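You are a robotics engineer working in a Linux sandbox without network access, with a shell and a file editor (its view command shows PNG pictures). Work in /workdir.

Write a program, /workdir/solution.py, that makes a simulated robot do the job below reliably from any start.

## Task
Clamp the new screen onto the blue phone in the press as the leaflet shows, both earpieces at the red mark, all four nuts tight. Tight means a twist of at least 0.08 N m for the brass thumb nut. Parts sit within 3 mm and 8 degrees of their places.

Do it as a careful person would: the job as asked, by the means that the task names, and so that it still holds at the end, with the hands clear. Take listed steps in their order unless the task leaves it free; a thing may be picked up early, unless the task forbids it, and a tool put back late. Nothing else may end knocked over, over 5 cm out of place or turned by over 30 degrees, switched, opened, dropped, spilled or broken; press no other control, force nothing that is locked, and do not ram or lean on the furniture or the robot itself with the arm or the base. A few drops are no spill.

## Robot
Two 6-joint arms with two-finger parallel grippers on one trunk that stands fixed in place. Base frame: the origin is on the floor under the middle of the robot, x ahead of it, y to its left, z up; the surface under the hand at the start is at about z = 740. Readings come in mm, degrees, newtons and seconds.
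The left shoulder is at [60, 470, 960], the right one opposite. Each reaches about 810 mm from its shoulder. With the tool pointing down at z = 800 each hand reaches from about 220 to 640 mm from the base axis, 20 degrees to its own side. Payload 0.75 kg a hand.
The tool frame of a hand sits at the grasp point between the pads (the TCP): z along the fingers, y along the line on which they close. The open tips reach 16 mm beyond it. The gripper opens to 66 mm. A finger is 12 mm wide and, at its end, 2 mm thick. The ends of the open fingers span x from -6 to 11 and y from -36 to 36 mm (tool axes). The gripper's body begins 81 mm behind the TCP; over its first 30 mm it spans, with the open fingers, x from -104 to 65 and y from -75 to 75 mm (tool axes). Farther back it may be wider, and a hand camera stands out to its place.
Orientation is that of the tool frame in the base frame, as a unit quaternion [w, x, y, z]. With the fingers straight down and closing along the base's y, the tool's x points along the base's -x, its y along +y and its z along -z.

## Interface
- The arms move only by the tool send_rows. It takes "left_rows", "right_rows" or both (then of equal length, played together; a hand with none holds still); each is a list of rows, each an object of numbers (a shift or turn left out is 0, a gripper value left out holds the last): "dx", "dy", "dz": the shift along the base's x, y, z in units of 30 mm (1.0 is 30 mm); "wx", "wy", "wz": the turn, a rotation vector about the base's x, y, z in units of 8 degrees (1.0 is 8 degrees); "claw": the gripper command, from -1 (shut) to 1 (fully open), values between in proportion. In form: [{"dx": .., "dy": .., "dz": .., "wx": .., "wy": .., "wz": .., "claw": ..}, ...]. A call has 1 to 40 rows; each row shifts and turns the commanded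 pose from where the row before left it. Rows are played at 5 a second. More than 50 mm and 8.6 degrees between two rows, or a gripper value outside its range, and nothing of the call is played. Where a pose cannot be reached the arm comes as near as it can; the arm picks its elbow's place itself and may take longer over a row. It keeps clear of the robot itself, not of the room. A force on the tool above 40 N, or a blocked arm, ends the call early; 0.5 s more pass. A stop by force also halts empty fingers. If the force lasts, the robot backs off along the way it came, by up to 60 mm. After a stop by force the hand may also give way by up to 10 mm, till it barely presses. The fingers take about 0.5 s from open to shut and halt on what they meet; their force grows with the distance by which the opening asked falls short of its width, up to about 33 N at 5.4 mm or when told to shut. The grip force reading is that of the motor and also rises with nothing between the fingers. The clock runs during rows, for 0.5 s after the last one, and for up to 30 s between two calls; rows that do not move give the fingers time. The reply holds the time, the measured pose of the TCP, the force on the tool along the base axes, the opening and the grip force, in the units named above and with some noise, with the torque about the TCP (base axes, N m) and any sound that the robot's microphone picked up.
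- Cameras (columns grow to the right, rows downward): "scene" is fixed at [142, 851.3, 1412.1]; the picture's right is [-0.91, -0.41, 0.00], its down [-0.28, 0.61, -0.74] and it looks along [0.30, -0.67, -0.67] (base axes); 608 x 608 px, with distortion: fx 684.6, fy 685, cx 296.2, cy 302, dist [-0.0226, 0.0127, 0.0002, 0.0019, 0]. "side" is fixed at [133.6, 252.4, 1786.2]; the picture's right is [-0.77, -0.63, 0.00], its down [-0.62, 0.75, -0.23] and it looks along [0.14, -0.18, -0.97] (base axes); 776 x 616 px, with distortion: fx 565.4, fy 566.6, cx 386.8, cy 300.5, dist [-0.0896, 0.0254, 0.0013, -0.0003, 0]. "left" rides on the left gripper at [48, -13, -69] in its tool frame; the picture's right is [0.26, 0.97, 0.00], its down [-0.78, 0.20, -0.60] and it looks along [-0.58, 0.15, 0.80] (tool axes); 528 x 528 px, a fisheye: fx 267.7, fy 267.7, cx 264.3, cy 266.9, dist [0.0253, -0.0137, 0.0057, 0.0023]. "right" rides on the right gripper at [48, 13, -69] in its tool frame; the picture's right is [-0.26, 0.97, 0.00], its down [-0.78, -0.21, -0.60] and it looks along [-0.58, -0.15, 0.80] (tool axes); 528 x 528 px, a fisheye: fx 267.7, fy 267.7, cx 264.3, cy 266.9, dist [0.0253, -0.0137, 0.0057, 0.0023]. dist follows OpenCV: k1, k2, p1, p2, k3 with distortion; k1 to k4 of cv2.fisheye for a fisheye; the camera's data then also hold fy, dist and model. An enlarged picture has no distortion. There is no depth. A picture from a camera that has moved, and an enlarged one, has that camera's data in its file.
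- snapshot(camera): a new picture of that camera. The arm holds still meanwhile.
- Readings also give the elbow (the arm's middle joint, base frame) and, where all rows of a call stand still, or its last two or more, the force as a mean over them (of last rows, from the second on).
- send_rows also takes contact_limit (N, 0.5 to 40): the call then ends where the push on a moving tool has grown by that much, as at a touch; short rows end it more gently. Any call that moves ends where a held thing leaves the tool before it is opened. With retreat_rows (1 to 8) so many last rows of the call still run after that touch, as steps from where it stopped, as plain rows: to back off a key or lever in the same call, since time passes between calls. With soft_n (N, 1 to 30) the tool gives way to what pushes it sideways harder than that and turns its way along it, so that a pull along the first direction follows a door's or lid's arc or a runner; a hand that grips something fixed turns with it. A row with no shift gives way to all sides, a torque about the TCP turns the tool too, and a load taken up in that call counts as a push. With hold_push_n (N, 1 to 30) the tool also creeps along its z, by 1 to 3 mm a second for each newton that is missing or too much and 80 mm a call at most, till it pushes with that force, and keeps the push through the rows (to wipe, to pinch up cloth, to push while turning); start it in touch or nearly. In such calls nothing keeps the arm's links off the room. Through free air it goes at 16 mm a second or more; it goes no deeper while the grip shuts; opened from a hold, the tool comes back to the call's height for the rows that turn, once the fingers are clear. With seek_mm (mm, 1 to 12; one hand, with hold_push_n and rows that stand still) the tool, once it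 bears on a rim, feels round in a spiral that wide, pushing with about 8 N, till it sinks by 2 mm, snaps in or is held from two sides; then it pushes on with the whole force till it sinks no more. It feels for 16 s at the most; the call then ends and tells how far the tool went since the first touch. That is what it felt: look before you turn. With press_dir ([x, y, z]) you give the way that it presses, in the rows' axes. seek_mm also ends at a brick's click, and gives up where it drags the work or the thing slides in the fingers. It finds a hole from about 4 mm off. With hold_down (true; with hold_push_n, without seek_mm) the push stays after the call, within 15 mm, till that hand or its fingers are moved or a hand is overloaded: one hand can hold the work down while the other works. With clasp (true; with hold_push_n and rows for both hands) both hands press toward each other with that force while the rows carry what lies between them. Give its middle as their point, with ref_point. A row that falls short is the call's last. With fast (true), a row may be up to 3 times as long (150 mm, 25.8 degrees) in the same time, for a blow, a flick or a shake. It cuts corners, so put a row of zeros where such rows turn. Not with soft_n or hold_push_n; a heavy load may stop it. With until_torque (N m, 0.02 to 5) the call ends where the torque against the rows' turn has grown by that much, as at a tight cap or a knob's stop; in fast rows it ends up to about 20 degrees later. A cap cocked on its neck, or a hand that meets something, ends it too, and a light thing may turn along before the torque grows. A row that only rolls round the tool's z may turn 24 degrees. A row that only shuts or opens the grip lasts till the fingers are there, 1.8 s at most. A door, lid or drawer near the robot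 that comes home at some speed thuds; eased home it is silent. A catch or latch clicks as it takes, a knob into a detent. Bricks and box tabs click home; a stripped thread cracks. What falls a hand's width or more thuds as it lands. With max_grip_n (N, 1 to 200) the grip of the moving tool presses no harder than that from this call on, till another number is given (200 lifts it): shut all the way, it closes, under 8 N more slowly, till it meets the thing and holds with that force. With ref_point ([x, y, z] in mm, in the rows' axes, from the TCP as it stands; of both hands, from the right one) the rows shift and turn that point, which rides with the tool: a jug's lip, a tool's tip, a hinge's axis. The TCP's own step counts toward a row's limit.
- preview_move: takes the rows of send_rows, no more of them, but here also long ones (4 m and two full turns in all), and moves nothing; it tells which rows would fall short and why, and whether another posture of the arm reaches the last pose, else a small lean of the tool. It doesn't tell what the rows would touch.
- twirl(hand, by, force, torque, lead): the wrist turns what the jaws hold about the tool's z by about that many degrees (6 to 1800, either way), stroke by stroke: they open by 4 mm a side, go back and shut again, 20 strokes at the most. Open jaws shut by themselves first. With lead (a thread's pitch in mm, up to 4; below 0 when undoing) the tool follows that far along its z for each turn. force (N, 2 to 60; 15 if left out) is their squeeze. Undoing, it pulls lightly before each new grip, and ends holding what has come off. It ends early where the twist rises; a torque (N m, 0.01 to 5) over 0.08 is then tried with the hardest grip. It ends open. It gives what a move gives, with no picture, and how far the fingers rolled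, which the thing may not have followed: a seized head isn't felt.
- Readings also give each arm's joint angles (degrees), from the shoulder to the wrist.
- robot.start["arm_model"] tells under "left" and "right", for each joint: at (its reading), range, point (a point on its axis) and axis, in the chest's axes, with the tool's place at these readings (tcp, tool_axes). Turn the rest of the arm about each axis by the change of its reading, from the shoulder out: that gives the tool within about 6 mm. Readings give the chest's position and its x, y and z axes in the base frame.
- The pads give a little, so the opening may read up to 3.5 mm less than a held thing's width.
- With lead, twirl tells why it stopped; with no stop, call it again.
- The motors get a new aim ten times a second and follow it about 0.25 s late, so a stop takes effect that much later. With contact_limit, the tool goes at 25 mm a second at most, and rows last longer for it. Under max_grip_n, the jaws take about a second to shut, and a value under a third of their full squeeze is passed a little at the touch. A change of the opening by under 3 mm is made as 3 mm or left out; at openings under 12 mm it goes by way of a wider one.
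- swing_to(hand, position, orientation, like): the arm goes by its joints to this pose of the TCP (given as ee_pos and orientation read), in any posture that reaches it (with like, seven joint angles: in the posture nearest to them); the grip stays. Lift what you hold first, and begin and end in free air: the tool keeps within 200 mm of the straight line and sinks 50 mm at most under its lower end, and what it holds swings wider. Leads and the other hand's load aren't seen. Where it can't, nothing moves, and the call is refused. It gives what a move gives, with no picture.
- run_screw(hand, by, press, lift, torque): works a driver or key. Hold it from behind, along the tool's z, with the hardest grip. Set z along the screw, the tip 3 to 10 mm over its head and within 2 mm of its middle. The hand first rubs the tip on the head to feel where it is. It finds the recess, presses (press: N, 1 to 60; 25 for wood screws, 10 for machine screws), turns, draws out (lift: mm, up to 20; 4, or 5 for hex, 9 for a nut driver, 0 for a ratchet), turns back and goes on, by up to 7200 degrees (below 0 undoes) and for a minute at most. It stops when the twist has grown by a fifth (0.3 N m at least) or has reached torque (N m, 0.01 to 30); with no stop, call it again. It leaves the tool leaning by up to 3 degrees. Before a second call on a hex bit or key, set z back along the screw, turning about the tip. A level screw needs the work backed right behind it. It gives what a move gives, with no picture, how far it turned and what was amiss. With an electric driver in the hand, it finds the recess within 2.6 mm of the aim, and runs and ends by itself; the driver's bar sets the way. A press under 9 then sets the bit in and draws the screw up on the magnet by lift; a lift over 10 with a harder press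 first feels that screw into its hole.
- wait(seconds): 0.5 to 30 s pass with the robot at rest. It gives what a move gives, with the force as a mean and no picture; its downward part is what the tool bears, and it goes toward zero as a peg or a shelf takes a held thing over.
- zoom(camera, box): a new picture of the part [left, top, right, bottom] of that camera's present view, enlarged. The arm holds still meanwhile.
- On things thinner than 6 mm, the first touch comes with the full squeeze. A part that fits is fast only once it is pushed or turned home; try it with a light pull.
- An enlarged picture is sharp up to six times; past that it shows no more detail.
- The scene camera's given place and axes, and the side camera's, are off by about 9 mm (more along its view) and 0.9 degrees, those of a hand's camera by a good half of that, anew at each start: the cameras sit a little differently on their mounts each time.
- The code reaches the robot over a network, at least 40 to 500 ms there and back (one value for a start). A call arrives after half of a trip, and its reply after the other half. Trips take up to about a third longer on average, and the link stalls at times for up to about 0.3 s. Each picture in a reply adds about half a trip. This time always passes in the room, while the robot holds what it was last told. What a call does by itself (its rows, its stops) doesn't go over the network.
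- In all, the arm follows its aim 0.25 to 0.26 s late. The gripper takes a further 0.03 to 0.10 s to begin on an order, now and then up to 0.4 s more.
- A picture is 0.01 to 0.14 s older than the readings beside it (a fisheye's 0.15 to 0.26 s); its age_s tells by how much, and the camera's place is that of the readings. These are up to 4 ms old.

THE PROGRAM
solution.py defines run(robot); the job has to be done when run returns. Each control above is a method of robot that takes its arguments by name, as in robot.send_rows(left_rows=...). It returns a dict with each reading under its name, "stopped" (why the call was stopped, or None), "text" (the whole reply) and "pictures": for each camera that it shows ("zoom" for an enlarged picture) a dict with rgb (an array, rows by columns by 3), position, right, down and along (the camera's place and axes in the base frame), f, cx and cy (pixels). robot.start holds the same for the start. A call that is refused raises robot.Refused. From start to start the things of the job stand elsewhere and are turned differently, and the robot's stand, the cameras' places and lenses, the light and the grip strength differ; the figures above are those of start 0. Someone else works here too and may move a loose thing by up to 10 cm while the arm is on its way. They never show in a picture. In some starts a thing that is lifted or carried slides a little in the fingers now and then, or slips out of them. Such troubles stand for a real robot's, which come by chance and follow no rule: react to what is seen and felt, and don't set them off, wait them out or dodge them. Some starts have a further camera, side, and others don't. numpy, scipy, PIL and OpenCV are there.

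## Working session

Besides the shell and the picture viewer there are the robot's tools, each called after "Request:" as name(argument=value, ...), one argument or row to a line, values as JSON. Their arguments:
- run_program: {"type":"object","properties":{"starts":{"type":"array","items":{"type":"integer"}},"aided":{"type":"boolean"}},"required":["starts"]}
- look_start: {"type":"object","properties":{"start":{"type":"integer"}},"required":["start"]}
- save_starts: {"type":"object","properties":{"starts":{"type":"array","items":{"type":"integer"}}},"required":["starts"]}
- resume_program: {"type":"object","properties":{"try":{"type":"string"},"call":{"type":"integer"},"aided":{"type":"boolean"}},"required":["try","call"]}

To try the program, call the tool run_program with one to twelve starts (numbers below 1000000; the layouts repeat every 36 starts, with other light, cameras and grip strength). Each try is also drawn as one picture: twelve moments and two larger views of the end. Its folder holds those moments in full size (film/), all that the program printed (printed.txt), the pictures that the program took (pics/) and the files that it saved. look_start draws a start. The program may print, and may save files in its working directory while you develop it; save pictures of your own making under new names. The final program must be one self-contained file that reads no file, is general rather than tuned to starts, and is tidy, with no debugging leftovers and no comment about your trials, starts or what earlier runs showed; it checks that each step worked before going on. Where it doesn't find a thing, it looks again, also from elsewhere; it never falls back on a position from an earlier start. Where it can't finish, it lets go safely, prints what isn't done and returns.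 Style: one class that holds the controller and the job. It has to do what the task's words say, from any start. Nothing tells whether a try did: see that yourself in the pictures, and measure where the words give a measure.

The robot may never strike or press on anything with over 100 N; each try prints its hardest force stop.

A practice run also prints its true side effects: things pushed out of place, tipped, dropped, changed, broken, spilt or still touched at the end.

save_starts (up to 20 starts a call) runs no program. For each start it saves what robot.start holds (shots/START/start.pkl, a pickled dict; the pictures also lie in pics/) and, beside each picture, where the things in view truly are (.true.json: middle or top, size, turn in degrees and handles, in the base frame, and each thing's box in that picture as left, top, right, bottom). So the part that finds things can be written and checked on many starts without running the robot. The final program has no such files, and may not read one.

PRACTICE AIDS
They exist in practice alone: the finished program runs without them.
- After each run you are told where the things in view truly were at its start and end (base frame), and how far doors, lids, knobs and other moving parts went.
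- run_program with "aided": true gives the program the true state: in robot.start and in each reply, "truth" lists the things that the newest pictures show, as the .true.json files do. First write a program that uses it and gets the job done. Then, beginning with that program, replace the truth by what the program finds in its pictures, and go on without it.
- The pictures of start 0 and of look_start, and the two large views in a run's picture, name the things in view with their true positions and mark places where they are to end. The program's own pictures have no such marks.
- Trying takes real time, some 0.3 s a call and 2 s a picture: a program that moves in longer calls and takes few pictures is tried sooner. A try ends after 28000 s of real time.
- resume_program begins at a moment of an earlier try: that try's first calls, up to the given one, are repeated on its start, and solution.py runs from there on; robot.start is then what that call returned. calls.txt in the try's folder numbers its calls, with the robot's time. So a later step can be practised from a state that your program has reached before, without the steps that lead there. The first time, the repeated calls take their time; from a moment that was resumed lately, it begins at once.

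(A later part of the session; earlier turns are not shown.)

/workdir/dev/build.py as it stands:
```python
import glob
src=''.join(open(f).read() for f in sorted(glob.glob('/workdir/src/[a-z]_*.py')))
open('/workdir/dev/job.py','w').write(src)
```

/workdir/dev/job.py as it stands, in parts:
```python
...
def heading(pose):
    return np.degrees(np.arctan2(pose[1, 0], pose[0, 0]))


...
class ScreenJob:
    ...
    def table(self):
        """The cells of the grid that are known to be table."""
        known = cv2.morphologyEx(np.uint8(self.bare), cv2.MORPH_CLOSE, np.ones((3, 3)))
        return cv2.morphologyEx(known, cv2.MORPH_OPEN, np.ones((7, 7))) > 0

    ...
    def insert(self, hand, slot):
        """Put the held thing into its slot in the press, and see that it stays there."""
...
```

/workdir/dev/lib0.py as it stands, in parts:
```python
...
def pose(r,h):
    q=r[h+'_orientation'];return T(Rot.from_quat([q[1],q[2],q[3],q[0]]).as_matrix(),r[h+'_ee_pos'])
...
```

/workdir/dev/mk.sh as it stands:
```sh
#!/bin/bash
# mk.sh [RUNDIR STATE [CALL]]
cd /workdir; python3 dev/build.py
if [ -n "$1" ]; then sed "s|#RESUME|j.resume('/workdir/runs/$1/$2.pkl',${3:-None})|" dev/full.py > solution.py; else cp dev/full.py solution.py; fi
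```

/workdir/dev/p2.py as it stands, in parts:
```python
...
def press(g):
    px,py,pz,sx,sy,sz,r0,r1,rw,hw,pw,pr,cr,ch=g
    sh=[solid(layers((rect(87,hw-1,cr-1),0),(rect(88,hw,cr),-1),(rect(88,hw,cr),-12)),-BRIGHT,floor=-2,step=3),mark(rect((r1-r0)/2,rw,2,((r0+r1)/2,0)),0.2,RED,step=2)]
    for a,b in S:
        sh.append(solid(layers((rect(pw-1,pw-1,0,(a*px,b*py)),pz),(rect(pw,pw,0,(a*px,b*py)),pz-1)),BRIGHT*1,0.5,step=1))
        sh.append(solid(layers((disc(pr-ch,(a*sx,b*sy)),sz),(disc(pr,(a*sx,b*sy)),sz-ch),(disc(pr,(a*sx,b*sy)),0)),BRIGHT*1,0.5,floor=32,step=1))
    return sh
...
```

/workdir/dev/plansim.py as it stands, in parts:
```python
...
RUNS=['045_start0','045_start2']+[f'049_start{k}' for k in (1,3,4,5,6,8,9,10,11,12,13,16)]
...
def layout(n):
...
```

```bash
cd /workdir; cat src/e_plan.py src/f_handle.py
```

```text
    # ------------------------------------------------------------------ planning

    def table(self):
        """The cells of the grid that are known to be table."""
        known = cv2.morphologyEx(np.uint8(self.bare), cv2.MORPH_CLOSE, np.ones((3, 3)))
        return cv2.morphologyEx(known, cv2.MORPH_OPEN, np.ones((7, 7))) > 0

    def clearance(self, thing, pose, grip):
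        """How far the hand, open for a thing at this pose, stays from all that stands round it."""
        points, room = carry(pose @ grip, hand_points(min(WIDEST, thing.kind.width + 14))), 9.0
        if points[:, 2].min() < TABLE - 3:
            return 0.0
        points[:, 2] = np.maximum(points[:, 2], pose[2, 3] + 6)
        for other in [self.press, *self.trays, *self.things]:
            if other is not thing and apart(other.pose, pose) < 220:
                local = carry(inv(other.pose), points)
                for body in other.kind.shape:
                    near = local[((local > body.points.min(0) - 9) & (local < body.points.max(0) + 9)).all(1)]
                    if body.opaque and len(near):
                        room = min(room, (near @ body.planes[:, :3].T + body.planes[:, 3]).max(1).min())
        return room

    def holds(self, thing, pose, ways=None, lifting=False):
        """The cost of each way, a hand and a grip, in which a thing can be lifted from a pose or laid there."""
        costs = {}
        for n, k in product((0, 1), range(len(thing.kind.grips))) if ways is None else ways:
            hand, grip = self.hands[n], thing.kind.grips[k]
            held, tool = (pose, grip.pose) if lifting else (shift(z=max(0, -grip.tips)) @ pose, grip.laid)
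            if all(self.reaches(hand, shift(z=z) @ held @ tool, 5) for z in (0, 50)):
                room, joints = self.clearance(thing, held, tool), joints_for(hand.side, held @ tool)
                strain = max(0, 45 - joints[2]) + max(0, 35 - joints[4]) + max(0, abs(joints[5]) - 140) / 3
                doubt = 30 * lifting * max(0, self.failures[thing.kind.name, n, k] - 1)
                if room > 1:
                    costs[n, k] = grip.cost + 5 * max(0, 6 - room) + strain + doubt
        return costs

    def stopovers(self, thing, onward, keep_off=np.False_):
        """Moves that lay a thing on the table, where it can be taken up again in one of the onward ways."""
        def varied(costs):
            best = {(n, thing.kind.grips[k].style): (n, k) for n, k in sorted(costs, key=costs.get, reverse=True)}
            return {way: costs[way] for way in best.values()}

        first, onward = varied(self.holds(thing, thing.pose, lifting=True)), varied(onward)
        one_arm = {n for n, _ in first} & {n for n, _ in onward}
        free = self.table() & ~covered([self.press, *self.trays, *(t for t in self.things if t is not thing)]) & ~keep_off
        spots = GRID[::3, ::3][(free & (GRID[..., 0] < self.stands[0][0, 3]))[::3, ::3]]
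        distances = np.linalg.norm(spots[:, :2] - (thing.pose[:2, 3] if one_arm else (150, 0)), axis=1)
        moves = []
        for k, yaw in product(np.argsort(distances), range(0, 360, 30 if thing.kind.symmetry else 360)):
            pose = level(*spots[k], yaw)
            if free[footprint(thing.kind, pose, 12)].all():
                later = [cost + onward[way] for way, cost in self.holds(thing, pose, onward, lifting=True).items()]
                moves += [Record(thing=thing, way=way, goal=pose, slot=None,
                                 cost=40 + cost + first[way] + min(later) + (distances[k] - distances.min()) / 20)
                          for way, cost in (self.holds(thing, pose, first) if later else {}).items()]
            if len(moves) > 300:
                break
        return moves

    def in_the_way(self, area):
        return [thing for thing in self.things if thing.slot is None and (footprint(thing.kind, thing.pose) & area).any()]

    def moves_out_of(self, area, spared=None):
        """Moves that take a loose thing out of an area of the table."""
        keep_off = cv2.dilate(np.uint8(area), np.ones((9, 9))) > 0
        choices = (self.stopovers(thing, upright(thing.kind), keep_off) for thing in self.in_the_way(area)
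                   if thing is not spared)
        return next(filter(None, choices), [])

    def make_room(self, thing, onward):
        """Moves that let the hand get at a thing, and clear a place for its stopover."""
        hemmed = footprint(thing.kind, thing.pose, 45) & (not self.holds(thing, thing.pose, lifting=True))
        everything = self.things
        self.things = [other for other in everything if other is thing or other.slot is not None or other.kind in FLATS]
        areas = [footprint(thing.kind, move.goal, 35) | hemmed for move in self.stopovers(thing, onward)]
        self.things = everything
        return self.moves_out_of(min(areas, key=lambda area: len(self.in_the_way(area))), thing) if areas else []

    def free_slots(self, kind):
        taken = [thing.slot for thing in self.things if thing.kind is kind and thing.slot is not None]
        return [slot for place in places(kind) for slot in place if all(apart(slot, other) > 20 for other in taken)]

    def plan(self, kind):
        """The best next move for getting one more thing of a kind into the press."""
        slots = self.free_slots(kind)
        loose = [thing for thing in self.things if thing.kind is kind and thing.slot is None]
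        ends = [self.holds(loose[0], self.press.pose @ slot, upright(kind) if kind is NUT else None) for slot in slots]
        onward = {way: min(end.get(way, 999) for end in ends) for way in set().union(*ends)}
        moves = []
        for thing in loose:
            starts = self.holds(thing, thing.pose, onward, lifting=True)
            choice = len({n for n, _ in starts})
            moves += [Record(thing=thing, way=way, slot=slot, cost=starts[way] + end[way] + 10 * choice)
                      for slot, end in zip(slots, ends) for way in starts.keys() & end]
        for search_for in (self.stopovers, self.make_room):
            for thing in loose:
                if onward and min((move.cost for move in moves), default=999) > (85 if search_for == self.stopovers else 900):
                    moves += search_for(thing, onward)
        if not moves:
            raise Trouble(f'there is no way to get the {kind.name} into the press')
        return min(moves, key=lambda move: move.cost)

    def awkwardness(self, pose):
        """How badly the arms would have to stretch, for the nuts and the flat parts, with the press at a pose."""
        def stretch(point, shoulder):
            return np.hypot(*(point - shoulder)[:2]) - 570

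        cost = 0.0
        for post in carry(pose, layers((POST * CORNERS, 0))):
            beyond = min(stretch(post, shoulder) for shoulder in SHOULDER.values())
            cost += 0.5 * max(0, beyond) + 3 * max(0, beyond - 12)
        for thing in self.things:
            if thing.kind in (PHONE, SCREEN) and thing.slot is None:
                wrist = carry(pose, [(36 if thing.kind is PHONE else 64) * -np.sign(pose[0, 0]), 0, 0])
                cost += np.interp(stretch(wrist, SHOULDER['left' if thing.pose[1, 3] > pose[1, 3] else 'right']),
                                  [0, 12, 28, 200], [0, 5, 40, 70])
        return cost

    def displacement(self, pose):
        """How badly the press at a pose is out of its own place."""
        away, turned = apart(pose, self.stands[0]), abs(wrap(heading(pose) - heading(self.stands[0])))
        return away / 4 + 3 * max(0, away - 36) + 3 * max(0, turned - 18)

    def plan_pulls(self, handles, badness):
        """The series of pulls at these things that lessens the badness of the press's pose at the least cost."""
        room = CELL * cv2.distanceTransform(np.uint8(self.table() & ~covered(self.trays)), cv2.DIST_L2, 3)
        rim, hitches = layers((np.vstack([rect(88, 68), rect(88, 23), rect(30, 68)]), 0)), {}
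        for thing in handles:
            for grip in thing.kind.grips:
                local = inv(self.press.pose) @ thing.pose
                if abs(grip.lean) < 25 and self.clearance(thing, thing.pose, grip.pose) > 2:
                    hitches.setdefault(tuple(carry(local, grip.point) * [1, 1, 0]), []).append((thing, grip, local @ grip.pose))

        def crowding(pose):
            cells = np.clip(np.rint((carry(pose, rim) - GRID[0, 0])[:, :2] / CELL).astype(int), 0, np.array(room.shape) - 1)
            return 2 * np.maximum(0, 12 - room[tuple(cells.T)]).sum() + max(0, abs(wrap(heading(pose) - heading(self.stands[0]))) - 15)

        def manned(option):
            ways = sorted(product(self.hands, hitches[option.hitch]), 
                          key=lambda way: way[1][1].cost + 40 * abs((option.path[0] @ way[1][2])[:2, 0] @ option.way))
            for hand, (thing, grip, tool) in ways:
                if all(self.reaches(hand, shift(z=z) @ pose @ tool, 15) for pose in option.path[::len(option.path) - 1] for z in (0, 50)):
                    option.pulls = option.pulls + [Record(hand=hand, thing=thing, grip=grip, path=option.path)]
                    return True
            return False

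        best = Record(pulls=[], path=[self.press.pose], spent=0.0, cost=badness(self.press.pose))
        beam = [best]
        for _ in range(4):
            options = []
            for before, hitch, way, length in product(beam, hitches, disc(1, count=16), (20, 40, 65)):
                path = tow(before.path[-1], np.array(hitch), length * way)
                spent = before.spent + 8 + length / 30 + max(0, max(map(crowding, path[1::2] + path[-1:])) - crowding(path[0]))
                options.append(Record(pulls=before.pulls, hitch=hitch, way=way, path=path, spent=spent, cost=spent + badness(path[-1])))
            beam = list(islice(filter(manned, sorted(options, key=lambda option: option.cost)), 10))
            best = min([best, *beam], key=lambda option: option.cost)
        return best.pulls

    # ------------------------------------------------------------------ handling

    def neighbours(self, thing, pose):
        """The things that may hide a part of one at this pose."""
        return [other for other in [self.press, *self.things] if other is not thing
                and apart(other.pose, pose) < (45 if {other.kind.name, thing.kind.name} <= {STOP.name, NUT.name} else 110)]

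    def picture_of(self, hand, kind, pose, margin):
        if kind is STOP or kind is NUT:
            return self.close_up(hand, carry(pose, np.vstack([body.points for body in kind.shape])), margin)
        return self.look(hand)

    def locate(self, hand, thing, error=5.0):
        """Look for a thing near where it is believed to lie; tell whether it is there."""
        pic, askew = self.picture_of(hand, thing.kind, thing.pose, 10 + 2 * error), tilt(thing.pose) > 0.01
        seen = self.measure(hand, [pic], thing.kind.shape, thing.pose, [error, error, *([6, 6, 6] if askew else [1, 0.4, 0.4]), error],
                            self.neighbours(thing, thing.pose), spans=[span for span in SPANS if span <= error])
        if seen.share > 0.5:
            thing.pose = seen.place if tilt(seen.place) > 3 else level(*seen.place[:3, 3], heading(seen.place))
        return seen.share > 0.5

    def held_at(self, hand):
        return self.tool(hand) @ hand.hold

    def check_hold(self, hand, error=2.0):
        """Measure how the held thing sits in the fingers."""
        kind, guess = hand.held.kind, self.held_at(hand)
        pic, fits = self.picture_of(hand, kind, guess, 30), []
        for doubt in error, 9:
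            lean = 0.7 if kind is NUT and not fits else 1.5 * doubt
            spread = [doubt, 1.5, doubt, 1, lean, 1] if kind in FLATS else [doubt, doubt, doubt, lean, lean, doubt]
            fits.append(self.measure(hand, [pic], kind.shape, guess, spread, spans=[s for s in SPANS if s <= 1.5 * doubt]))
            if fits[0].share > 0.75:
                break
        seen = fits[-1] if fits[-1].share > fits[0].share + 0.15 else fits[0]
        if seen.share < (0.25 if kind is PLATE else 0.5) or self.opening(hand) < kind.width - 4:
            raise Trouble(f'the {kind.name} has slipped')
        hand.hold = hand.mount @ seen.pose
        hand.held.pose = self.held_at(hand)

    def straddle(self, hand, thing, grip):
        """Find a thing from close above, and bring the open fingers down round it."""
        kind = thing.kind
        self.call_on(hand)
        self.set_jaws(hand, WIDEST)
        self.travel(hand, shift(z=40) @ thing.pose @ grip.pose, still=2)
        if not self.locate(hand, thing):
            raise Trouble(f'the {kind.name} is not where it was')
        if kind.width + 14 < WIDEST:
            self.set_jaws(hand, kind.width + 14)
        goal = thing.pose @ grip.pose
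        above = shift(z=kind.height + 4 - grip.tips) @ goal
        self.go(hand, above)
        self.settle(hand, above @ TIPS, TIPS, across=1.5, up=3, yaw=1.5, lean=1.5, tries=5)
        self.go(hand, goal, speed=10)
        self.settle(hand, goal @ TIPS, TIPS, across=1.0, up=1.2, yaw=0.8, tries=6)
        if kind.height - grip.tips < 4:
            self.lower(hand, TIPS, 2.5)

    def grasp(self, hand, kind):
        self.shut_jaws(hand, 14 if kind in (GREEN_PAD, BEZEL, SCREEN, YELLOW_PAD) else 200)
        if abs(self.opening(hand) - kind.width + 1) > 3:
            raise Trouble(f'the fingers have missed the {kind.name}')

    def pick(self, hand, thing, grip):
        self.straddle(hand, thing, grip)
        self.grasp(hand, thing.kind)
        hand.held, hand.origin = thing, self.tool(hand)
        hold = inv(hand.origin @ TIPS) @ thing.pose
        hand.hold = TIPS @ turn(x=np.degrees(np.arctan(hold[1, 2] / hold[2, 2]))) @ hold
        self.go(hand, shift(z=35) @ hand.origin, speed=10, still=2)
        self.check_hold(hand, 3)

    def steer(self, hand, *poses, speed=4):
        """Move the held thing through these poses, also where it touches."""
        self.go(hand, *(pose @ inv(hand.hold) for pose in poses), speed=speed, touching=True)

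    def let_go(self, hand):
        """Open the fingers a little, and rise straight up."""
        self.set_jaws(hand, self.opening(hand) + 10)
        hand.held = None
        self.go(hand, self.within_reach(hand, shift(z=50) @ self.tool(hand)), speed=15, still=2)

    def set_down(self, hand, tool):
        """Leave the held thing where the tool is at this pose."""
        self.travel(hand, shift(z=20) @ tool)
        self.go(hand, tool, speed=5, touching=True)
        self.let_go(hand)

    def overhang(self, hand):
        """How far the fingertips reach below the held thing."""
        return max(0.0, -(inv(hand.hold) @ TIPS)[2, 3])

    def height(self, hand, slot):
        return self.held_at(hand)[2, 3] - slot[2, 3]

    def wiggle(self, hand, radius, sink=0.0):
        """Let the aim of the held thing circle and sink."""
        arc = np.linspace(0, 4 * np.pi, 13)
        path = np.c_[radius * np.sin(arc / 4) * np.cos(arc), radius * np.sin(arc / 4) * np.sin(arc), -sink * arc / arc[-1]]
        self.ease(hand, hand.hold, *np.diff(path, axis=0), speed=5)

    def slip_on(self, hand, slot, entry):
        """Lower the held thing over the pegs or posts whose tips stand entry above its slot."""
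        sunk, loose = max(entry - 4, 1.4), 1 if hand.held.kind is NUT else 2
        for attempt in range(8):
            above = shift(*0.2 * attempt * np.array([np.cos(2.4 * attempt), np.sin(2.4 * attempt)]), entry + 3.5) @ slot
            self.go(hand, shift(z=8) @ above @ inv(hand.hold), above @ inv(hand.hold), speed=6)
            self.settle(hand, above, hand.hold, 0.6, 1.5, 0.5 if hand.held.kind.symmetry else 9)
            self.lower(hand, hand.hold, self.height(hand, slot) - entry + min(8, entry + 1))
            if self.height(hand, slot) > sunk:
                self.ease(hand, hand.hold, (*gap(self.held_at(hand), slot)[:2], 0))
                self.wiggle(hand, 2 + loose / 2, 2)
            if self.height(hand, slot) < sunk:
                self.wiggle(hand, 1, self.height(hand, slot) + loose)
            self.check_hold(hand)
            held = self.held_at(hand)
            if self.height(hand, slot) < sunk and apart(held, slot) < 4 and tilt(held) < 4.5 * loose:
                return
        raise Trouble(f'the {hand.held.kind.name} does not go on')

    def dip(self, hand, slot, rim):
        """Dip one long edge of the held part between the stops, slide it to them, lower it and level it."""
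        inward, side = np.sign(carry(inv(slot), SHOULDER[hand.side])[:2])
        edge, first, bottom = shift(y=29 * side), min(4, rim), rim - self.overhang(hand)

        def dipped(y, depth, roll):
            return slot @ shift(0.3 * inward, side * y, rim - depth) @ turn(x=-side * roll) @ inv(edge)

        self.go(hand, *(dipped(19, depth, 12) @ inv(hand.hold) for depth in (-20, -6)), speed=8)
        self.settle(hand, dipped(19, -6, 12) @ edge, hand.hold @ edge, 0.8, 2, 0.5)
        self.steer(hand, dipped(19, first, 12), *(dipped(30.5, first, roll) for roll in (12, 8, 5)))
        self.settle(hand, dipped(30, first, 5) @ edge, hand.hold @ edge, 0.5, 1.5, 0.5, tries=8)
        depth = np.clip(bottom, first, 12)
        self.lower(hand, hand.hold, depth - first)
        self.steer(hand, dipped(29.5, depth, 0), dipped(29, bottom + 0.5, 0), speed=3)

    def lay_in(self, hand, slot):
        """Lay the held part between the stops; where an end stays on top of them, try again farther from it."""
        rim = self.press.pose[2, 3] + STOP.height - slot[2, 3]
        for _ in range(3):
            self.dip(hand, slot, rim)
            for _ in range(3):
                self.check_hold(hand)
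                corners = carry(inv(slot) @ self.held_at(hand), layers((rect(60, 27), 0)))
                if corners[:, 2].max() < max(1.2, min(rim - 2, self.overhang(hand) + 5)):
                    return
                away = -unit(corners[:, 2] @ np.sign(corners[:, :2]))
                self.ease(hand, hand.hold, (*gap(self.held_at(hand), slot @ shift(*2 * away))[:2], 0))
                self.wiggle(hand, 2.5, 1)
            self.check_hold(hand)
            self.steer(hand, shift(z=rim + 8) @ self.held_at(hand))
            slot = slot @ shift(*1.2 * away)
        raise Trouble(f'the {hand.held.kind.name} does not go between the stops')

    def wound(self, hand):
        """How far the wrist is rolled clockwise."""
        return SIDE[hand.side] * hand.aim[5]

    def spin(self, hand, nut):
        """Give a gripped nut that is still far from its seat a whole stroke at once."""
        left = nut.slot[2, 3] - THREAD_END - PITCH * STROKE / 180
        try:
            self.roll(hand, STROKE - self.wound(hand), until_torque=0.05)
        except Trouble:
            left = PITCH
        nut.slot = level(*nut.slot[:2, 3], THREAD_END + left)

    def knurl(self, hand, nut):
        """The angle at which the teeth of the gripped nut stand in the fingers."""
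        pic = self.picture_of(hand, NUT, nut.pose, 15)
        seen = self.measure(hand, [pic], NUT.shape, nut.pose, [2, 2, 1, 0.5, 0.5, 1], spans=SPANS[4:])
        centred = inv(hand.mount) @ shift(*(hand.mount @ seen.pose)[:3, 3]) @ DOWN
        rings = [layers((disc(radius, count=360), NUT.height)) for radius in (10.3, 11.3, 11.6, 11.9)]
        colours = sample(pic['image'], project(pic, carry(centred, rings)))
        notches = np.linalg.norm(colours[1:] - colours[0], axis=2).sum(0)
        return np.angle(np.fft.rfft(notches)[TEETH], deg=True) / TEETH

    def wrench(self, hand, nut, friction):
        """Turn the gripped nut in steps; it is tight once it resists and stays behind the hardest grip."""
        twists, step, angle = [], SMALL_STEP, self.knurl(hand, nut)
        while self.wound(hand) < STROKE - 8 and self.opening(hand) > NUT.width - 2.5:
            felt = self.roll(hand, step, still=1) - friction
            before, angle = angle, self.knurl(hand, nut)
            behind = (before - angle) % (360 / TEETH)
            self.log_step(hand, step, felt, behind)
            twists = twists + [felt] if step == SMALL_STEP and abs(behind - step) < 1.8 else []
            step = SMALL_STEP if abs(wrap(behind, 360 / TEETH)) > 1.8 or felt > 1.5 * TIGHT else BIG_STEP
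            if len(twists) >= 3 and np.mean(twists[-3:]) > TIGHT:
                return True
        return False

    def centre(self, hand, nut, across):
        """Bring the tool's axis onto that of the straddled nut."""
        foot = self.tool(hand) @ shift(z=TIP + 3)
        self.settle(hand, shift(*gap(foot, nut.pose)[:3]) @ foot, shift(z=TIP + 3), across, 1.5, 5, 2, 4)

    def run_down(self, hand, nut):
        """Screw the straddled nut down till it is tight; the back strokes show the wrist's own friction."""
        friction = []
        for _ in range(12):
            self.set_jaws(hand, NUT.width + 24)
            self.centre(hand, nut, 3)
            friction.append(self.roll(hand, -STROKE - self.wound(hand)))
            if not self.locate(hand, nut, 3):
                raise Trouble('the nut is not on its post')
            self.centre(hand, nut, 0.8)
            self.grasp(hand, NUT)
            if nut.slot[2, 3] > THREAD_END + 1.3 * PITCH:
                self.spin(hand, nut)
            elif self.wrench(hand, nut, np.median(friction)) and nut.pose[2, 3] < PRESS_TOP + THREAD_END + 3.5:
                return
            self.relax(hand)
        raise Trouble('the nut does not get tight')

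    def pull(self, hand, path):
        """Drag the gripped press along a path, with a limited force that slants upward to ease the friction."""
        start, slack, done = self.tool(hand), hand.slack.copy(), 0
        tools, last = [pose @ inv(path[0]) @ start for pose in path], len(path) - 1
        step = gap(start, tools[-1])[:3] / last
        force = 5 * unit(step[:2])
        try:
            for ahead in range(2 * last + 10):
                goal = tools[int(np.clip(min(done + 1.6, 1 + ahead / 2), 1, last))]
                miss = gap(self.tool(hand), goal)
                force += 0.2 * miss[:2]
                force *= min(1, 14 / np.linalg.norm(force))
                lift = 0.85 * np.linalg.norm(force) + miss[2]
                hand.slack = slack + GIVE * (np.r_[force, lift] @ self.rates(hand, TIPS)[:3])
                self.go(hand, goal, speed=10, touching=True)
                done = gap(start, self.tool(hand))[:3] @ step / (step @ step)
                if done > last - 0.4:
                    break
        finally:
            hand.slack = slack
            self.stands.append(path[int(np.clip(done + 0.5, 0, last))])
        self.go(hand, shift(z=start[2, 3] - self.tool(hand)[2, 3]) @ self.tool(hand), speed=10, touching=True)
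```

```bash
cd /workdir; cat src/g_job.py; cat dev/full.py; cat dev/plansim.py; cat dev/trouble.py
```

```text
    # ------------------------------------------------------------------ the job

    def aim_at(self, hand, slot):
        """Where a slot is as seen from close by, so that the arm's errors cancel."""
        others, pic = self.load(self.press.pose) + [hand.held] * bool(hand.held), self.look(hand)
        near, far = (self.measure(hand, [pic], PRESS.shape, self.press.pose, [error, error, 1.5, 0.5, 0.5, error / 3],
                                  others, spans=[span for span in SPANS if span <= error]) for error in (4, 9))
        seen = far if far.share > near.share + 0.15 else near
        if seen.share < 0.35:
            raise Trouble('the press is not where it was')
        self.note_press(seen.place)
        return level(*seen.place[:3, 3], heading(seen.place)) @ slot

    def insert(self, hand, slot):
        """Put the held thing into its slot in the press, and see that it stays there."""
        thing, kind = hand.held, hand.held.kind
        entry = (PEG_TOP if kind is STOP else STOP.height + 12 if kind in FLATS else POST_TOP) - slot[2, 3]
        self.travel(hand, self.press.pose @ shift(z=entry + 14) @ slot @ inv(hand.hold), still=2)
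        self.check_hold(hand, 4)
        goal = self.aim_at(hand, slot)
        if self.clearance(thing, self.press.pose @ shift(z=self.overhang(hand)) @ slot, inv(hand.hold)) < -1:
            raise Trouble(f'the {kind.name} sits askew in the fingers')
        if kind in FLATS:
            self.lay_in(hand, goal)
        else:
            self.slip_on(hand, goal, entry)
        self.let_go(hand)
        if not self.sits_in(hand, thing, slot, goal):
            raise Trouble(f'the {kind.name} is not in its place')

    def sits_in(self, hand, thing, slot, goal):
        """Tell whether a thing is seen in a slot, which lies at goal as this camera sees it; if so, note it."""
        before, thing.pose = thing.pose, goal
        seated = (self.locate(hand, thing) and thing.pose[2, 3] < goal[2, 3] + 3
                  and apart(thing.pose, goal) < (2.5 if thing.kind in FLATS else 5))
        thing.pose, thing.slot = (self.press.pose @ slot, slot) if seated else (before, None)
        return seated

    def carry_out(self, move):
        hand, thing = self.hands[move.way[0]], move.thing
        self.pick(hand, thing, thing.kind.grips[move.way[1]])
        if move.slot is None:
            self.set_down(hand, shift(z=self.overhang(hand)) @ move.goal @ inv(hand.hold))
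            thing.pose = move.goal
        else:
            self.insert(hand, move.slot)

    def get_clear(self, hand):
        """Put back what the hand still holds, or else just let go."""
        self.relax(hand)
        if hand.held and self.opening(hand) > hand.held.kind.width - 4:
            self.set_down(hand, shift(z=2) @ hand.origin)
        else:
            self.let_go(hand)

    def recover(self, hand, thing):
        """Get clear after trouble, and find the press and the thing again."""
        held = hand.held
        self.get_clear(hand)
        last_seen = self.tool(hand) if held else thing.pose
        self.set_jaws(hand, WIDEST)
        self.find_press(hand)
        if thing is self.press or thing.slot is not None and self.sits_in(hand, thing, thing.slot, self.aim_at(hand, thing.slot)):
            return
        self.things = [other for other in self.things if other is not thing]
        self.find_parts(last_seen)
        found = self.things[-1]
        for slot in self.free_slots(found.kind):
            miss = twist(inv(self.press.pose @ slot) @ found.pose) / [2.5, 2.5, 3, 3, 3, 4]
            if np.abs(miss[:2]).max() < 5 if found.kind is NUT else np.abs(miss).max() < 1:
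                self.find_press(hand)
                self.sits_in(hand, found, slot, self.aim_at(hand, slot))
                return

    def attempt(self, hand, thing, step, *arguments):
        """Take a step in which a hand works on a thing; tell whether it has worked."""
        try:
            step(*arguments)
            return True
        except Trouble as trouble:
            print(f'{trouble}; looking again')
        try:
            self.recover(hand, thing)
        except Trouble as trouble:
            print(f'{trouble}; looking again')
            self.recover(hand, thing)
        return False

    def make(self, move):
        if not self.attempt(self.hands[move.way[0]], move.thing, self.carry_out, move):
            self.failures[(move.thing.kind.name, *move.way)] += 1

    def all_of(self, kind):
        return [thing for thing in self.things if thing.kind is kind]

    def fit_all(self, kind):
        """Get all things of a kind into the press."""
        for _ in range(10 * kind.count):
            if all(thing.slot is not None for thing in self.all_of(kind)):
                return
            self.make(self.plan(kind))
        raise Trouble(f'the {kind.name} cannot be fitted')

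    def tighten(self, hand, nut, grip):
        self.straddle(hand, nut, grip)
        self.run_down(hand, nut)
        self.relax(hand)
        self.let_go(hand)
        nut.slot = level(*nut.slot[:2, 3], THREAD_END)
        nut.pose = self.press.pose @ nut.slot

    def loose_nuts(self):
        return [nut for nut in self.all_of(NUT) if nut.slot[2, 3] > THREAD_END]

    def tighten_all(self):
        for attempt in range(10):
            self.fit_all(NUT)
            if not self.loose_nuts():
                return
            nut = self.loose_nuts()[attempt % len(self.loose_nuts())]
            costs = self.holds(nut, nut.pose, upright(NUT))
            if costs:
                n, k = min(costs, key=costs.get)
                self.attempt(self.hands[n], nut, self.tighten, self.hands[n], nut, NUT.grips[k])
        raise Trouble('not all nuts are tight')

    def tug(self, pull):
        self.straddle(pull.hand, pull.thing, pull.grip)
        self.grasp(pull.hand, pull.thing.kind)
        self.pull(pull.hand, pull.path)
        self.let_go(pull.hand)
        self.find_press(pull.hand)

    def shift_press(self, handles, badness):
        """Pull the press by these handles till its place is good enough, clearing its way first."""
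        for _ in range(16):
            pulls = self.plan_pulls(handles, badness)
            if not pulls:
                return
            area = np.any([footprint(PRESS, pose, 15) for pull in pulls for pose in pull.path[1:]], axis=0)
            moves = self.moves_out_of(area)
            if moves:
                self.make(min(moves, key=lambda move: move.cost))
            else:
                self.attempt(pulls[0].hand, self.press, self.tug, pulls[0])

    def prepare(self):
        """Calibrate both arms on the press, find the parts, and bring the press within reach."""
        for hand in self.hands:
            self.sync(hand)
        for hand in reversed(self.hands):
            self.call_on(hand)
            self.study_press(hand, 6)
        self.find_parts()
        self.shift_press([self.press], self.awkwardness)

    def steps(self):
        return [('finding the press and the parts', self.prepare),
                *((f'fitting the {kind.name}' + 's' * (kind.count > 1), partial(self.fit_all, kind))
                  for kind in (STOP, *FLATS, BAR, NUT)),
                ('tightening the nuts', self.tighten_all),
                ('putting the press back', lambda: self.shift_press(self.all_of(BAR), self.displacement))]

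    def work(self):
        steps = self.steps()
        try:
            while steps:
                steps[0][1]()
                steps.pop(0)
            print('The screen is clamped onto the phone, and all four nuts are tight.')
        except (Trouble, self.robot.Refused) as trouble:
            print(f"Stopped because {trouble}. Not done: {', '.join(name for name, _ in steps)}.")
        for hand in self.hands:
            with suppress(Trouble, self.robot.Refused):
                if hand.held or self.tool(hand)[2, 3] < PRESS_TOP + POST_TOP + TIP + 10:
                    self.get_clear(hand)
                self.park(hand)


def run(robot):
    ScreenJob(robot).work()
import sys; sys.path.insert(0,'/workdir/dev')
from aid import *
def run(robot):
    j=Dev(robot)
    #RESUME
    try: j.work()
    except Exception:
        import traceback;traceback.print_exc(file=sys.stdout)
    print('END t',j.now['time_s'],'calls',j.calls,'cpu',round(time.process_time()),'rss',resource.getrusage(0).ru_maxrss>>10)
    print('\n'*3000)
"""Planner-only runs on real and on made-up layouts."""
import sys,glob,time;sys.path.insert(0,'/workdir/dev')
from map import *
RUNS=['045_start0','045_start2']+[f'049_start{k}' for k in (1,3,4,5,6,8,9,10,11,12,13,16)]
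class Sim(ScreenJob):
    def make(s,m):
        g=m.thing.kind.grips[m.way[1]];s.log.append(f"{m.thing.kind.name.split()[-1][:4]}{'LR'[m.way[0]]}{m.cost:.0f}"+('' if m.slot is not None else '>')+(f'/{g.lean:.0f}' if g.lean>20 else ''))
        s.worst=max(s.worst,m.cost)
        m.thing.slot=m.slot;m.thing.pose=s.press.pose@m.slot if m.slot is not None else level(*m.goal[:2,3]+s.rng.normal(0,1.5,2),TABLE,heading(m.goal))
    def attempt(s,hand,thing,step,*a):
        if thing is s.press:
            P=a[0].path[-1];P=level(*P[:2,3]+s.rng.normal(0,4,2),PRESS_TOP,heading(P)+s.rng.normal(0,2.5));s.stands.append(P);s.press.pose=P
            for t in s.things:
                if t.slot is not None: t.pose=P@t.slot
            s.log.append(f'PULL{hand.side[0]}({P[0,3]:.0f},{P[1,3]:.0f},{heading(P):.0f})')
        else: thing.slot=level(*thing.slot[:2,3],THREAD_END);thing.pose=s.press.pose@thing.slot
def layout(n):
    rng=np.random.default_rng(n);r=RUNS[n%len(RUNS)]
    j=Sim(Record(start={}));load(j,min(glob.glob(f'/workdir/runs/{r}/c*.pkl'),key=lambda f:int(f.split('/c')[-1][:-4])))
    j.rng=rng;j.log=[];j.worst=0;j.failures=Counter();j.stands=j.stands[:1]
    j.bare|=covered([j.press,*j.trays,*j.things],15)
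    if n<len(RUNS): return j
    front=GRID[np.argmax(j.table()[:,120]),0,0];P=j.press.pose
    c=np.array([rng.uniform(415,572),rng.uniform(-45,115)]);d=np.rint((c-P[:2,3])/CELL).astype(int)
    j.bare=np.roll(j.bare,d,(0,1));front+=d[0]*CELL
    j.bare[GRID[...,0]<185]=False
    j.press.pose=j.stands[0]=level(*c,PRESS_TOP,rng.uniform(-10,10)+180*(rng.random()<.15))
    while True:
        j.trays=[];flats=[]
        for s,ks in((1,FLATS[:3]),(-1,FLATS[3:])):
            T=level(c[0]+rng.uniform(25,95),c[1]+s*rng.uniform(205,275),RAIL_TOP,rng.uniform(-16,16))
            for k,y in zip(ks,(86,0,-86)):
                p=T@shift(y=y);flats.append(Record(kind=k,pose=p,slot=None));j.trays.append(Record(kind=TRAY,pose=p))
        if not (covered(j.trays)&covered([j.press],6)).any(): break
    j.things=flats;j.bare|=covered([j.press,*j.trays],20);tab=j.table()
    for k,(y0,y1) in[(BAR,(-420,110))]*2+[(STOP,(-90,380))]*4+[(NUT,(-400,0))]*4:
        while True:
            t=Record(kind=k,pose=level(rng.uniform(max(front,200)+20,c[0]+10),c[1]+rng.uniform(y0,y1),TABLE,rng.uniform(-180,180)),slot=None)
            if tab[footprint(k,t.pose,5)].all() and not (footprint(k,t.pose,22)&covered([j.press,*j.trays,*j.things])).any(): break
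        j.things.append(t)
    return j
def one(n):
    j=layout(n);t=time.process_time();P=j.press.pose;res='ok';im=draw(j,str(n))
    try:
        j.shift_press([j.press],j.awkwardness)
        for _,s in j.steps()[1:]: s()
    except Trouble as e: res='FAIL '+str(e)
    cv2.imwrite(f'/tmp/sim{n}.png',np.hstack([im,draw(j)]))
    d=apart(j.press.pose,j.stands[0])
    return f"{n} {res} ({P[0,3]:.0f},{P[1,3]:.0f},{heading(P):.0f}) moves {len(j.log)} worst {j.worst:.0f} back {d:.0f} cpu {time.process_time()-t:.0f}: "+' '.join(l for l in j.log if 'v' in sys.argv or 'PULL' in l or '>' in l or '/' in l)
if __name__=='__main__':
    from multiprocessing import Pool
    N=[]
    for a in sys.argv[1].split(','): N+=range(int(a.split('-')[0]),int(a.split('-')[-1])+1)
    with Pool(2) as p:
        for r in p.imap(one,N): print(r,flush=True)
import sys,glob
for f in sorted(glob.glob(f'/workdir/runs/{sys.argv[1]}*/printed.txt'),key=lambda f:int(f.split('start')[1].split('/')[0])):
    print('#####',f.split('/')[-2]);last=None;fit=''
    for l in open(f):
        l=l.rstrip()
        if l.startswith('=='): last=l;fit=''
        elif l.startswith('  ['): fit=l.split(']')[0].strip()+']'
        elif l.startswith('   found'): print('    ',l.strip())
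        elif l and l[0]!=' ' and not l.startswith(('SAVED','The screen is cl')):
            if last and not l.startswith('END'): print(last[3:125]);last=None
            print('  !',l.replace('; looking again','').replace('; the commanded pose is now the measured one','')[:170],fit if not l.startswith('END') else '')
```

```bash
cd /workdir; python3 dev/build.py; (OMP_NUM_THREADS=1 timeout 570 python3 dev/plansim.py 14-31 2>&1 | cut -c1-330)
```

```text
14 FAIL there is no way to get the thumb nut into the press (545,13,4) moves 22 worst 189 back 144 cpu 88: stopL46> stopL54> PULLl(518,69,2) PULLl(470,97,11) PULLl(442,114,27) bezeL98/21 screR189>/21 screL111/21 padR147> padL91/21 platR111> platL64/21 barR76> barR78>
15 ok (524,86,177) moves 28 worst 129 back 36 cpu 70: barL48> stopL48> nutR41> PULLl(472,84,161) PULLl(432,100,179) PULLl(381,64,167) PULLl(387,21,163) screR129> nutR51> nutR52> PULLl(452,39,170) PULLl(488,81,-175)
16 ok (504,24,-8) moves 25 worst 71 back 9 cpu 56: barL48> stopR50> nutR44> PULLl(447,1,-17) PULLl(392,-12,-0) nutR67> nutR71> PULLl(437,31,-14) PULLl(501,32,-21)
17 ok (548,-19,1) moves 28 worst 109 back 19 cpu 67: barR47> stopL46> stopL47> PULLr(500,-33,-15) barR47> nutR41> PULLl(452,-45,8) PULLr(403,4,6) stopL79/21 screR109/28 nutR71> nutR71> PULLr(466,-17,-4) PULLr(529,-19,-6)
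18 ok (478,70,176) moves 28 worst 176 back 11 cpu 92: barR47> stopR49> stopL47> stopL50> PULLl(428,82,-169) PULLl(377,47,177) PULLr(357,35,177) screR176>/42 nutR41> nutR41> PULLl(398,74,-169) PULLl(467,74,-174)
19 ok (481,103,175) moves 28 worst 163 back 11 cpu 108: stopR52> nutR44> PULLl(426,137,-178) PULLl(386,92,176) PULLl(385,68,-171) PULLl(375,54,-169) stopL80/28 barR53> screR163> barR55/21 nutR48> nutR48> PULLl(420,94,-180) PULLl(477,114,176)
20 ok (459,29,-8) moves 22 worst 64 back 12 cpu 42: stopL47> nutL45> PULLl(404,-6,6) stopR64> nutR57> PULLl(457,17,0)
21 ok (538,52,-176) moves 29 worst 130 back 1 cpu 75: barL48> stopL48> PULLl(487,58,-163) nutR41> nutR41> PULLl(434,73,-177) PULLl(428,21,165) PULLl(409,13,169) stopL62/21 screR130> nutR107>/21 nutR113>/28 PULLl(474,31,177) PULLl(537,51,-175)
22 ok (473,-13,-8) moves 21 worst 72 back 23 cpu 36: stopL50> PULLl(421,-23,9) PULLr(391,-19,-2) stopL72/28 nutR56> PULLr(452,-24,-2)
23 ok (524,58,173) moves 29 worst 118 back 10 cpu 73: barL55> stopL47> nutR41> nutR44> PULLl(475,48,163) PULLl(429,81,176) PULLl(401,31,-176) PULLr(395,13,-178) stopL61/21 screR118> nutL100>/21 nutR107>/21 PULLl(456,36,-174) PULLl(516,63,-175)
24 ok (467,20,1) moves 20 worst 52 back 15 cpu 28: PULLr(415,5,-11) nutR48> nutR52> PULLl(478,30,-2)
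```

View /tmp/sim14.png

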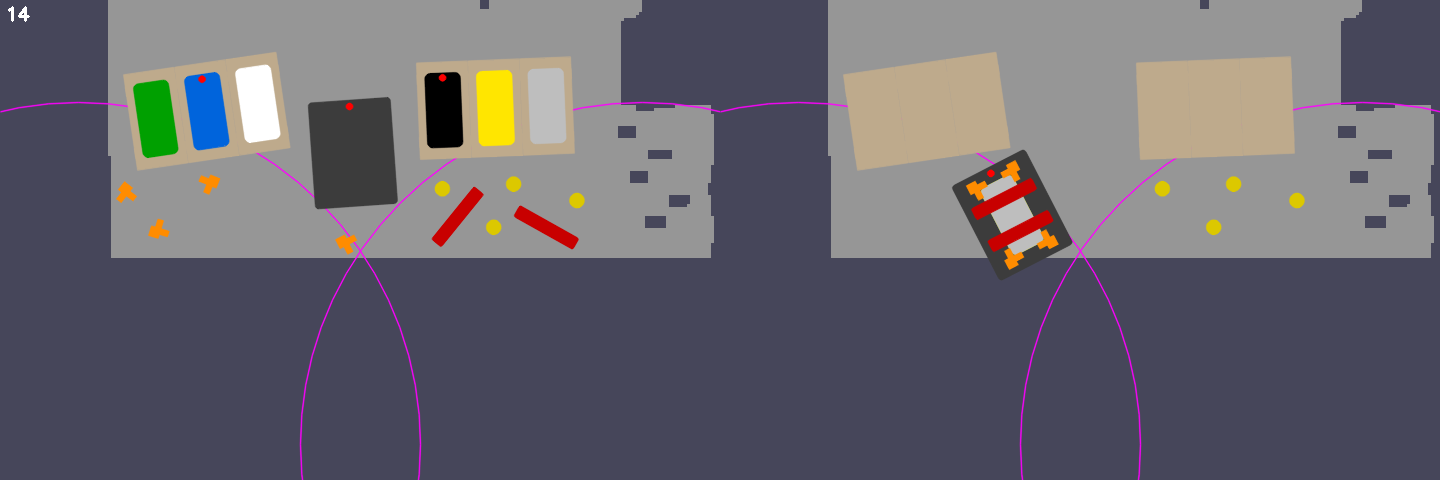

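```bash
cd /workdir; cat > /tmp/fr.py <<'E'
import sys;sys.path.insert(0,'/workdir/dev')
from plansim import *
for n,r in enumerate(RUNS):
    j=layout(n);T=j.table();P=j.press.pose
    col=int((P[1,3]+600)/5)
    fr=[GRID[np.argmax(T[:,c]),0,0] for c in (col-40,col,col+40)]
    ys=GRID[0,np.flatnonzero(T[int(P[0,3]/5)-10]),1]
    print(r,P[:2,3].round(),round(heading(P)),'front',fr,'y',ys.min(),ys.max(),'minx',min(t.pose[0,3] for t in j.things).round(),'maxx',max(t.pose[0,3] for t in j.things).round())
E
python3 /tmp/fr.py; ls shots | wc -l; ls shots
```

```text
045_start0 [371. 160.] 7 front [np.float64(195.0), np.float64(195.0), np.float64(195.0)] y -440.0 555.0 minx 252.0 maxx 531.0
045_start2 [490.  33.] -2 front [np.float64(245.0), np.float64(245.0), np.float64(245.0)] y -565.0 455.0 minx 291.0 maxx 558.0
049_start1 [460.  51.] 177 front [np.float64(235.0), np.float64(235.0), np.float64(240.0)] y -550.0 455.0 minx 273.0 maxx 558.0
049_start3 [565.  91.] -8 front [np.float64(295.0), np.float64(320.0), np.float64(300.0)] y -510.0 505.0 minx 327.0 maxx 643.0
049_start4 [468.  52.] -10 front [np.float64(235.0), np.float64(235.0), np.float64(240.0)] y -545.0 455.0 minx 279.0 maxx 574.0
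049_start5 [502.  -7.] 2 front [np.float64(290.0), np.float64(290.0), np.float64(290.0)] y -600.0 405.0 minx 320.0 maxx 613.0
049_start6 [532.  49.] 0 front [np.float64(290.0), np.float64(290.0), np.float64(290.0)] y -530.0 455.0 minx 330.0 maxx 632.0
049_start8 [468.  -1.] -7 front [np.float64(245.0), np.float64(240.0), np.float64(240.0)] y -600.0 410.0 minx 287.0 maxx 560.0
049_start9 [491. 108.] 4 front [np.float64(245.0), np.float64(250.0), np.float64(250.0)] y -480.0 510.0 minx 291.0 maxx 591.0
049_start10 [422.  52.] 2 front [np.float64(195.0), np.float64(195.0), np.float64(195.0)] y -545.0 455.0 minx 265.0 maxx 531.0
049_start11 [437.  55.] -4 front [np.float64(195.0), np.float64(195.0), np.float64(195.0)] y -550.0 460.0 minx 257.0 maxx 534.0
049_start12 [431.  17.] 2 front [np.float64(110.0), np.float64(190.0), np.float64(190.0)] y -570.0 410.0 minx 214.0 maxx 507.0
049_start13 [540. -20.] -1 front [np.float64(295.0), np.float64(295.0), np.float64(295.0)] y -600.0 405.0 minx 325.0 maxx 626.0
049_start16 [504. 105.] 2 front [np.float64(240.0), np.float64(255.0), np.float64(250.0)] y -475.0 500.0 minx 272.0 maxx 535.0
18
0
1
10
11
12
13
14
15
16
17
2
3
4
5
6
7
8
9
```

```bash
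cd /workdir; dev/mk.sh; cat solution.py | head -5; cp -r src src_051
```

```text
import sys; sys.path.insert(0,'/workdir/dev')
from aid import *
def run(robot):
    j=Dev(robot)
    #RESUME
```

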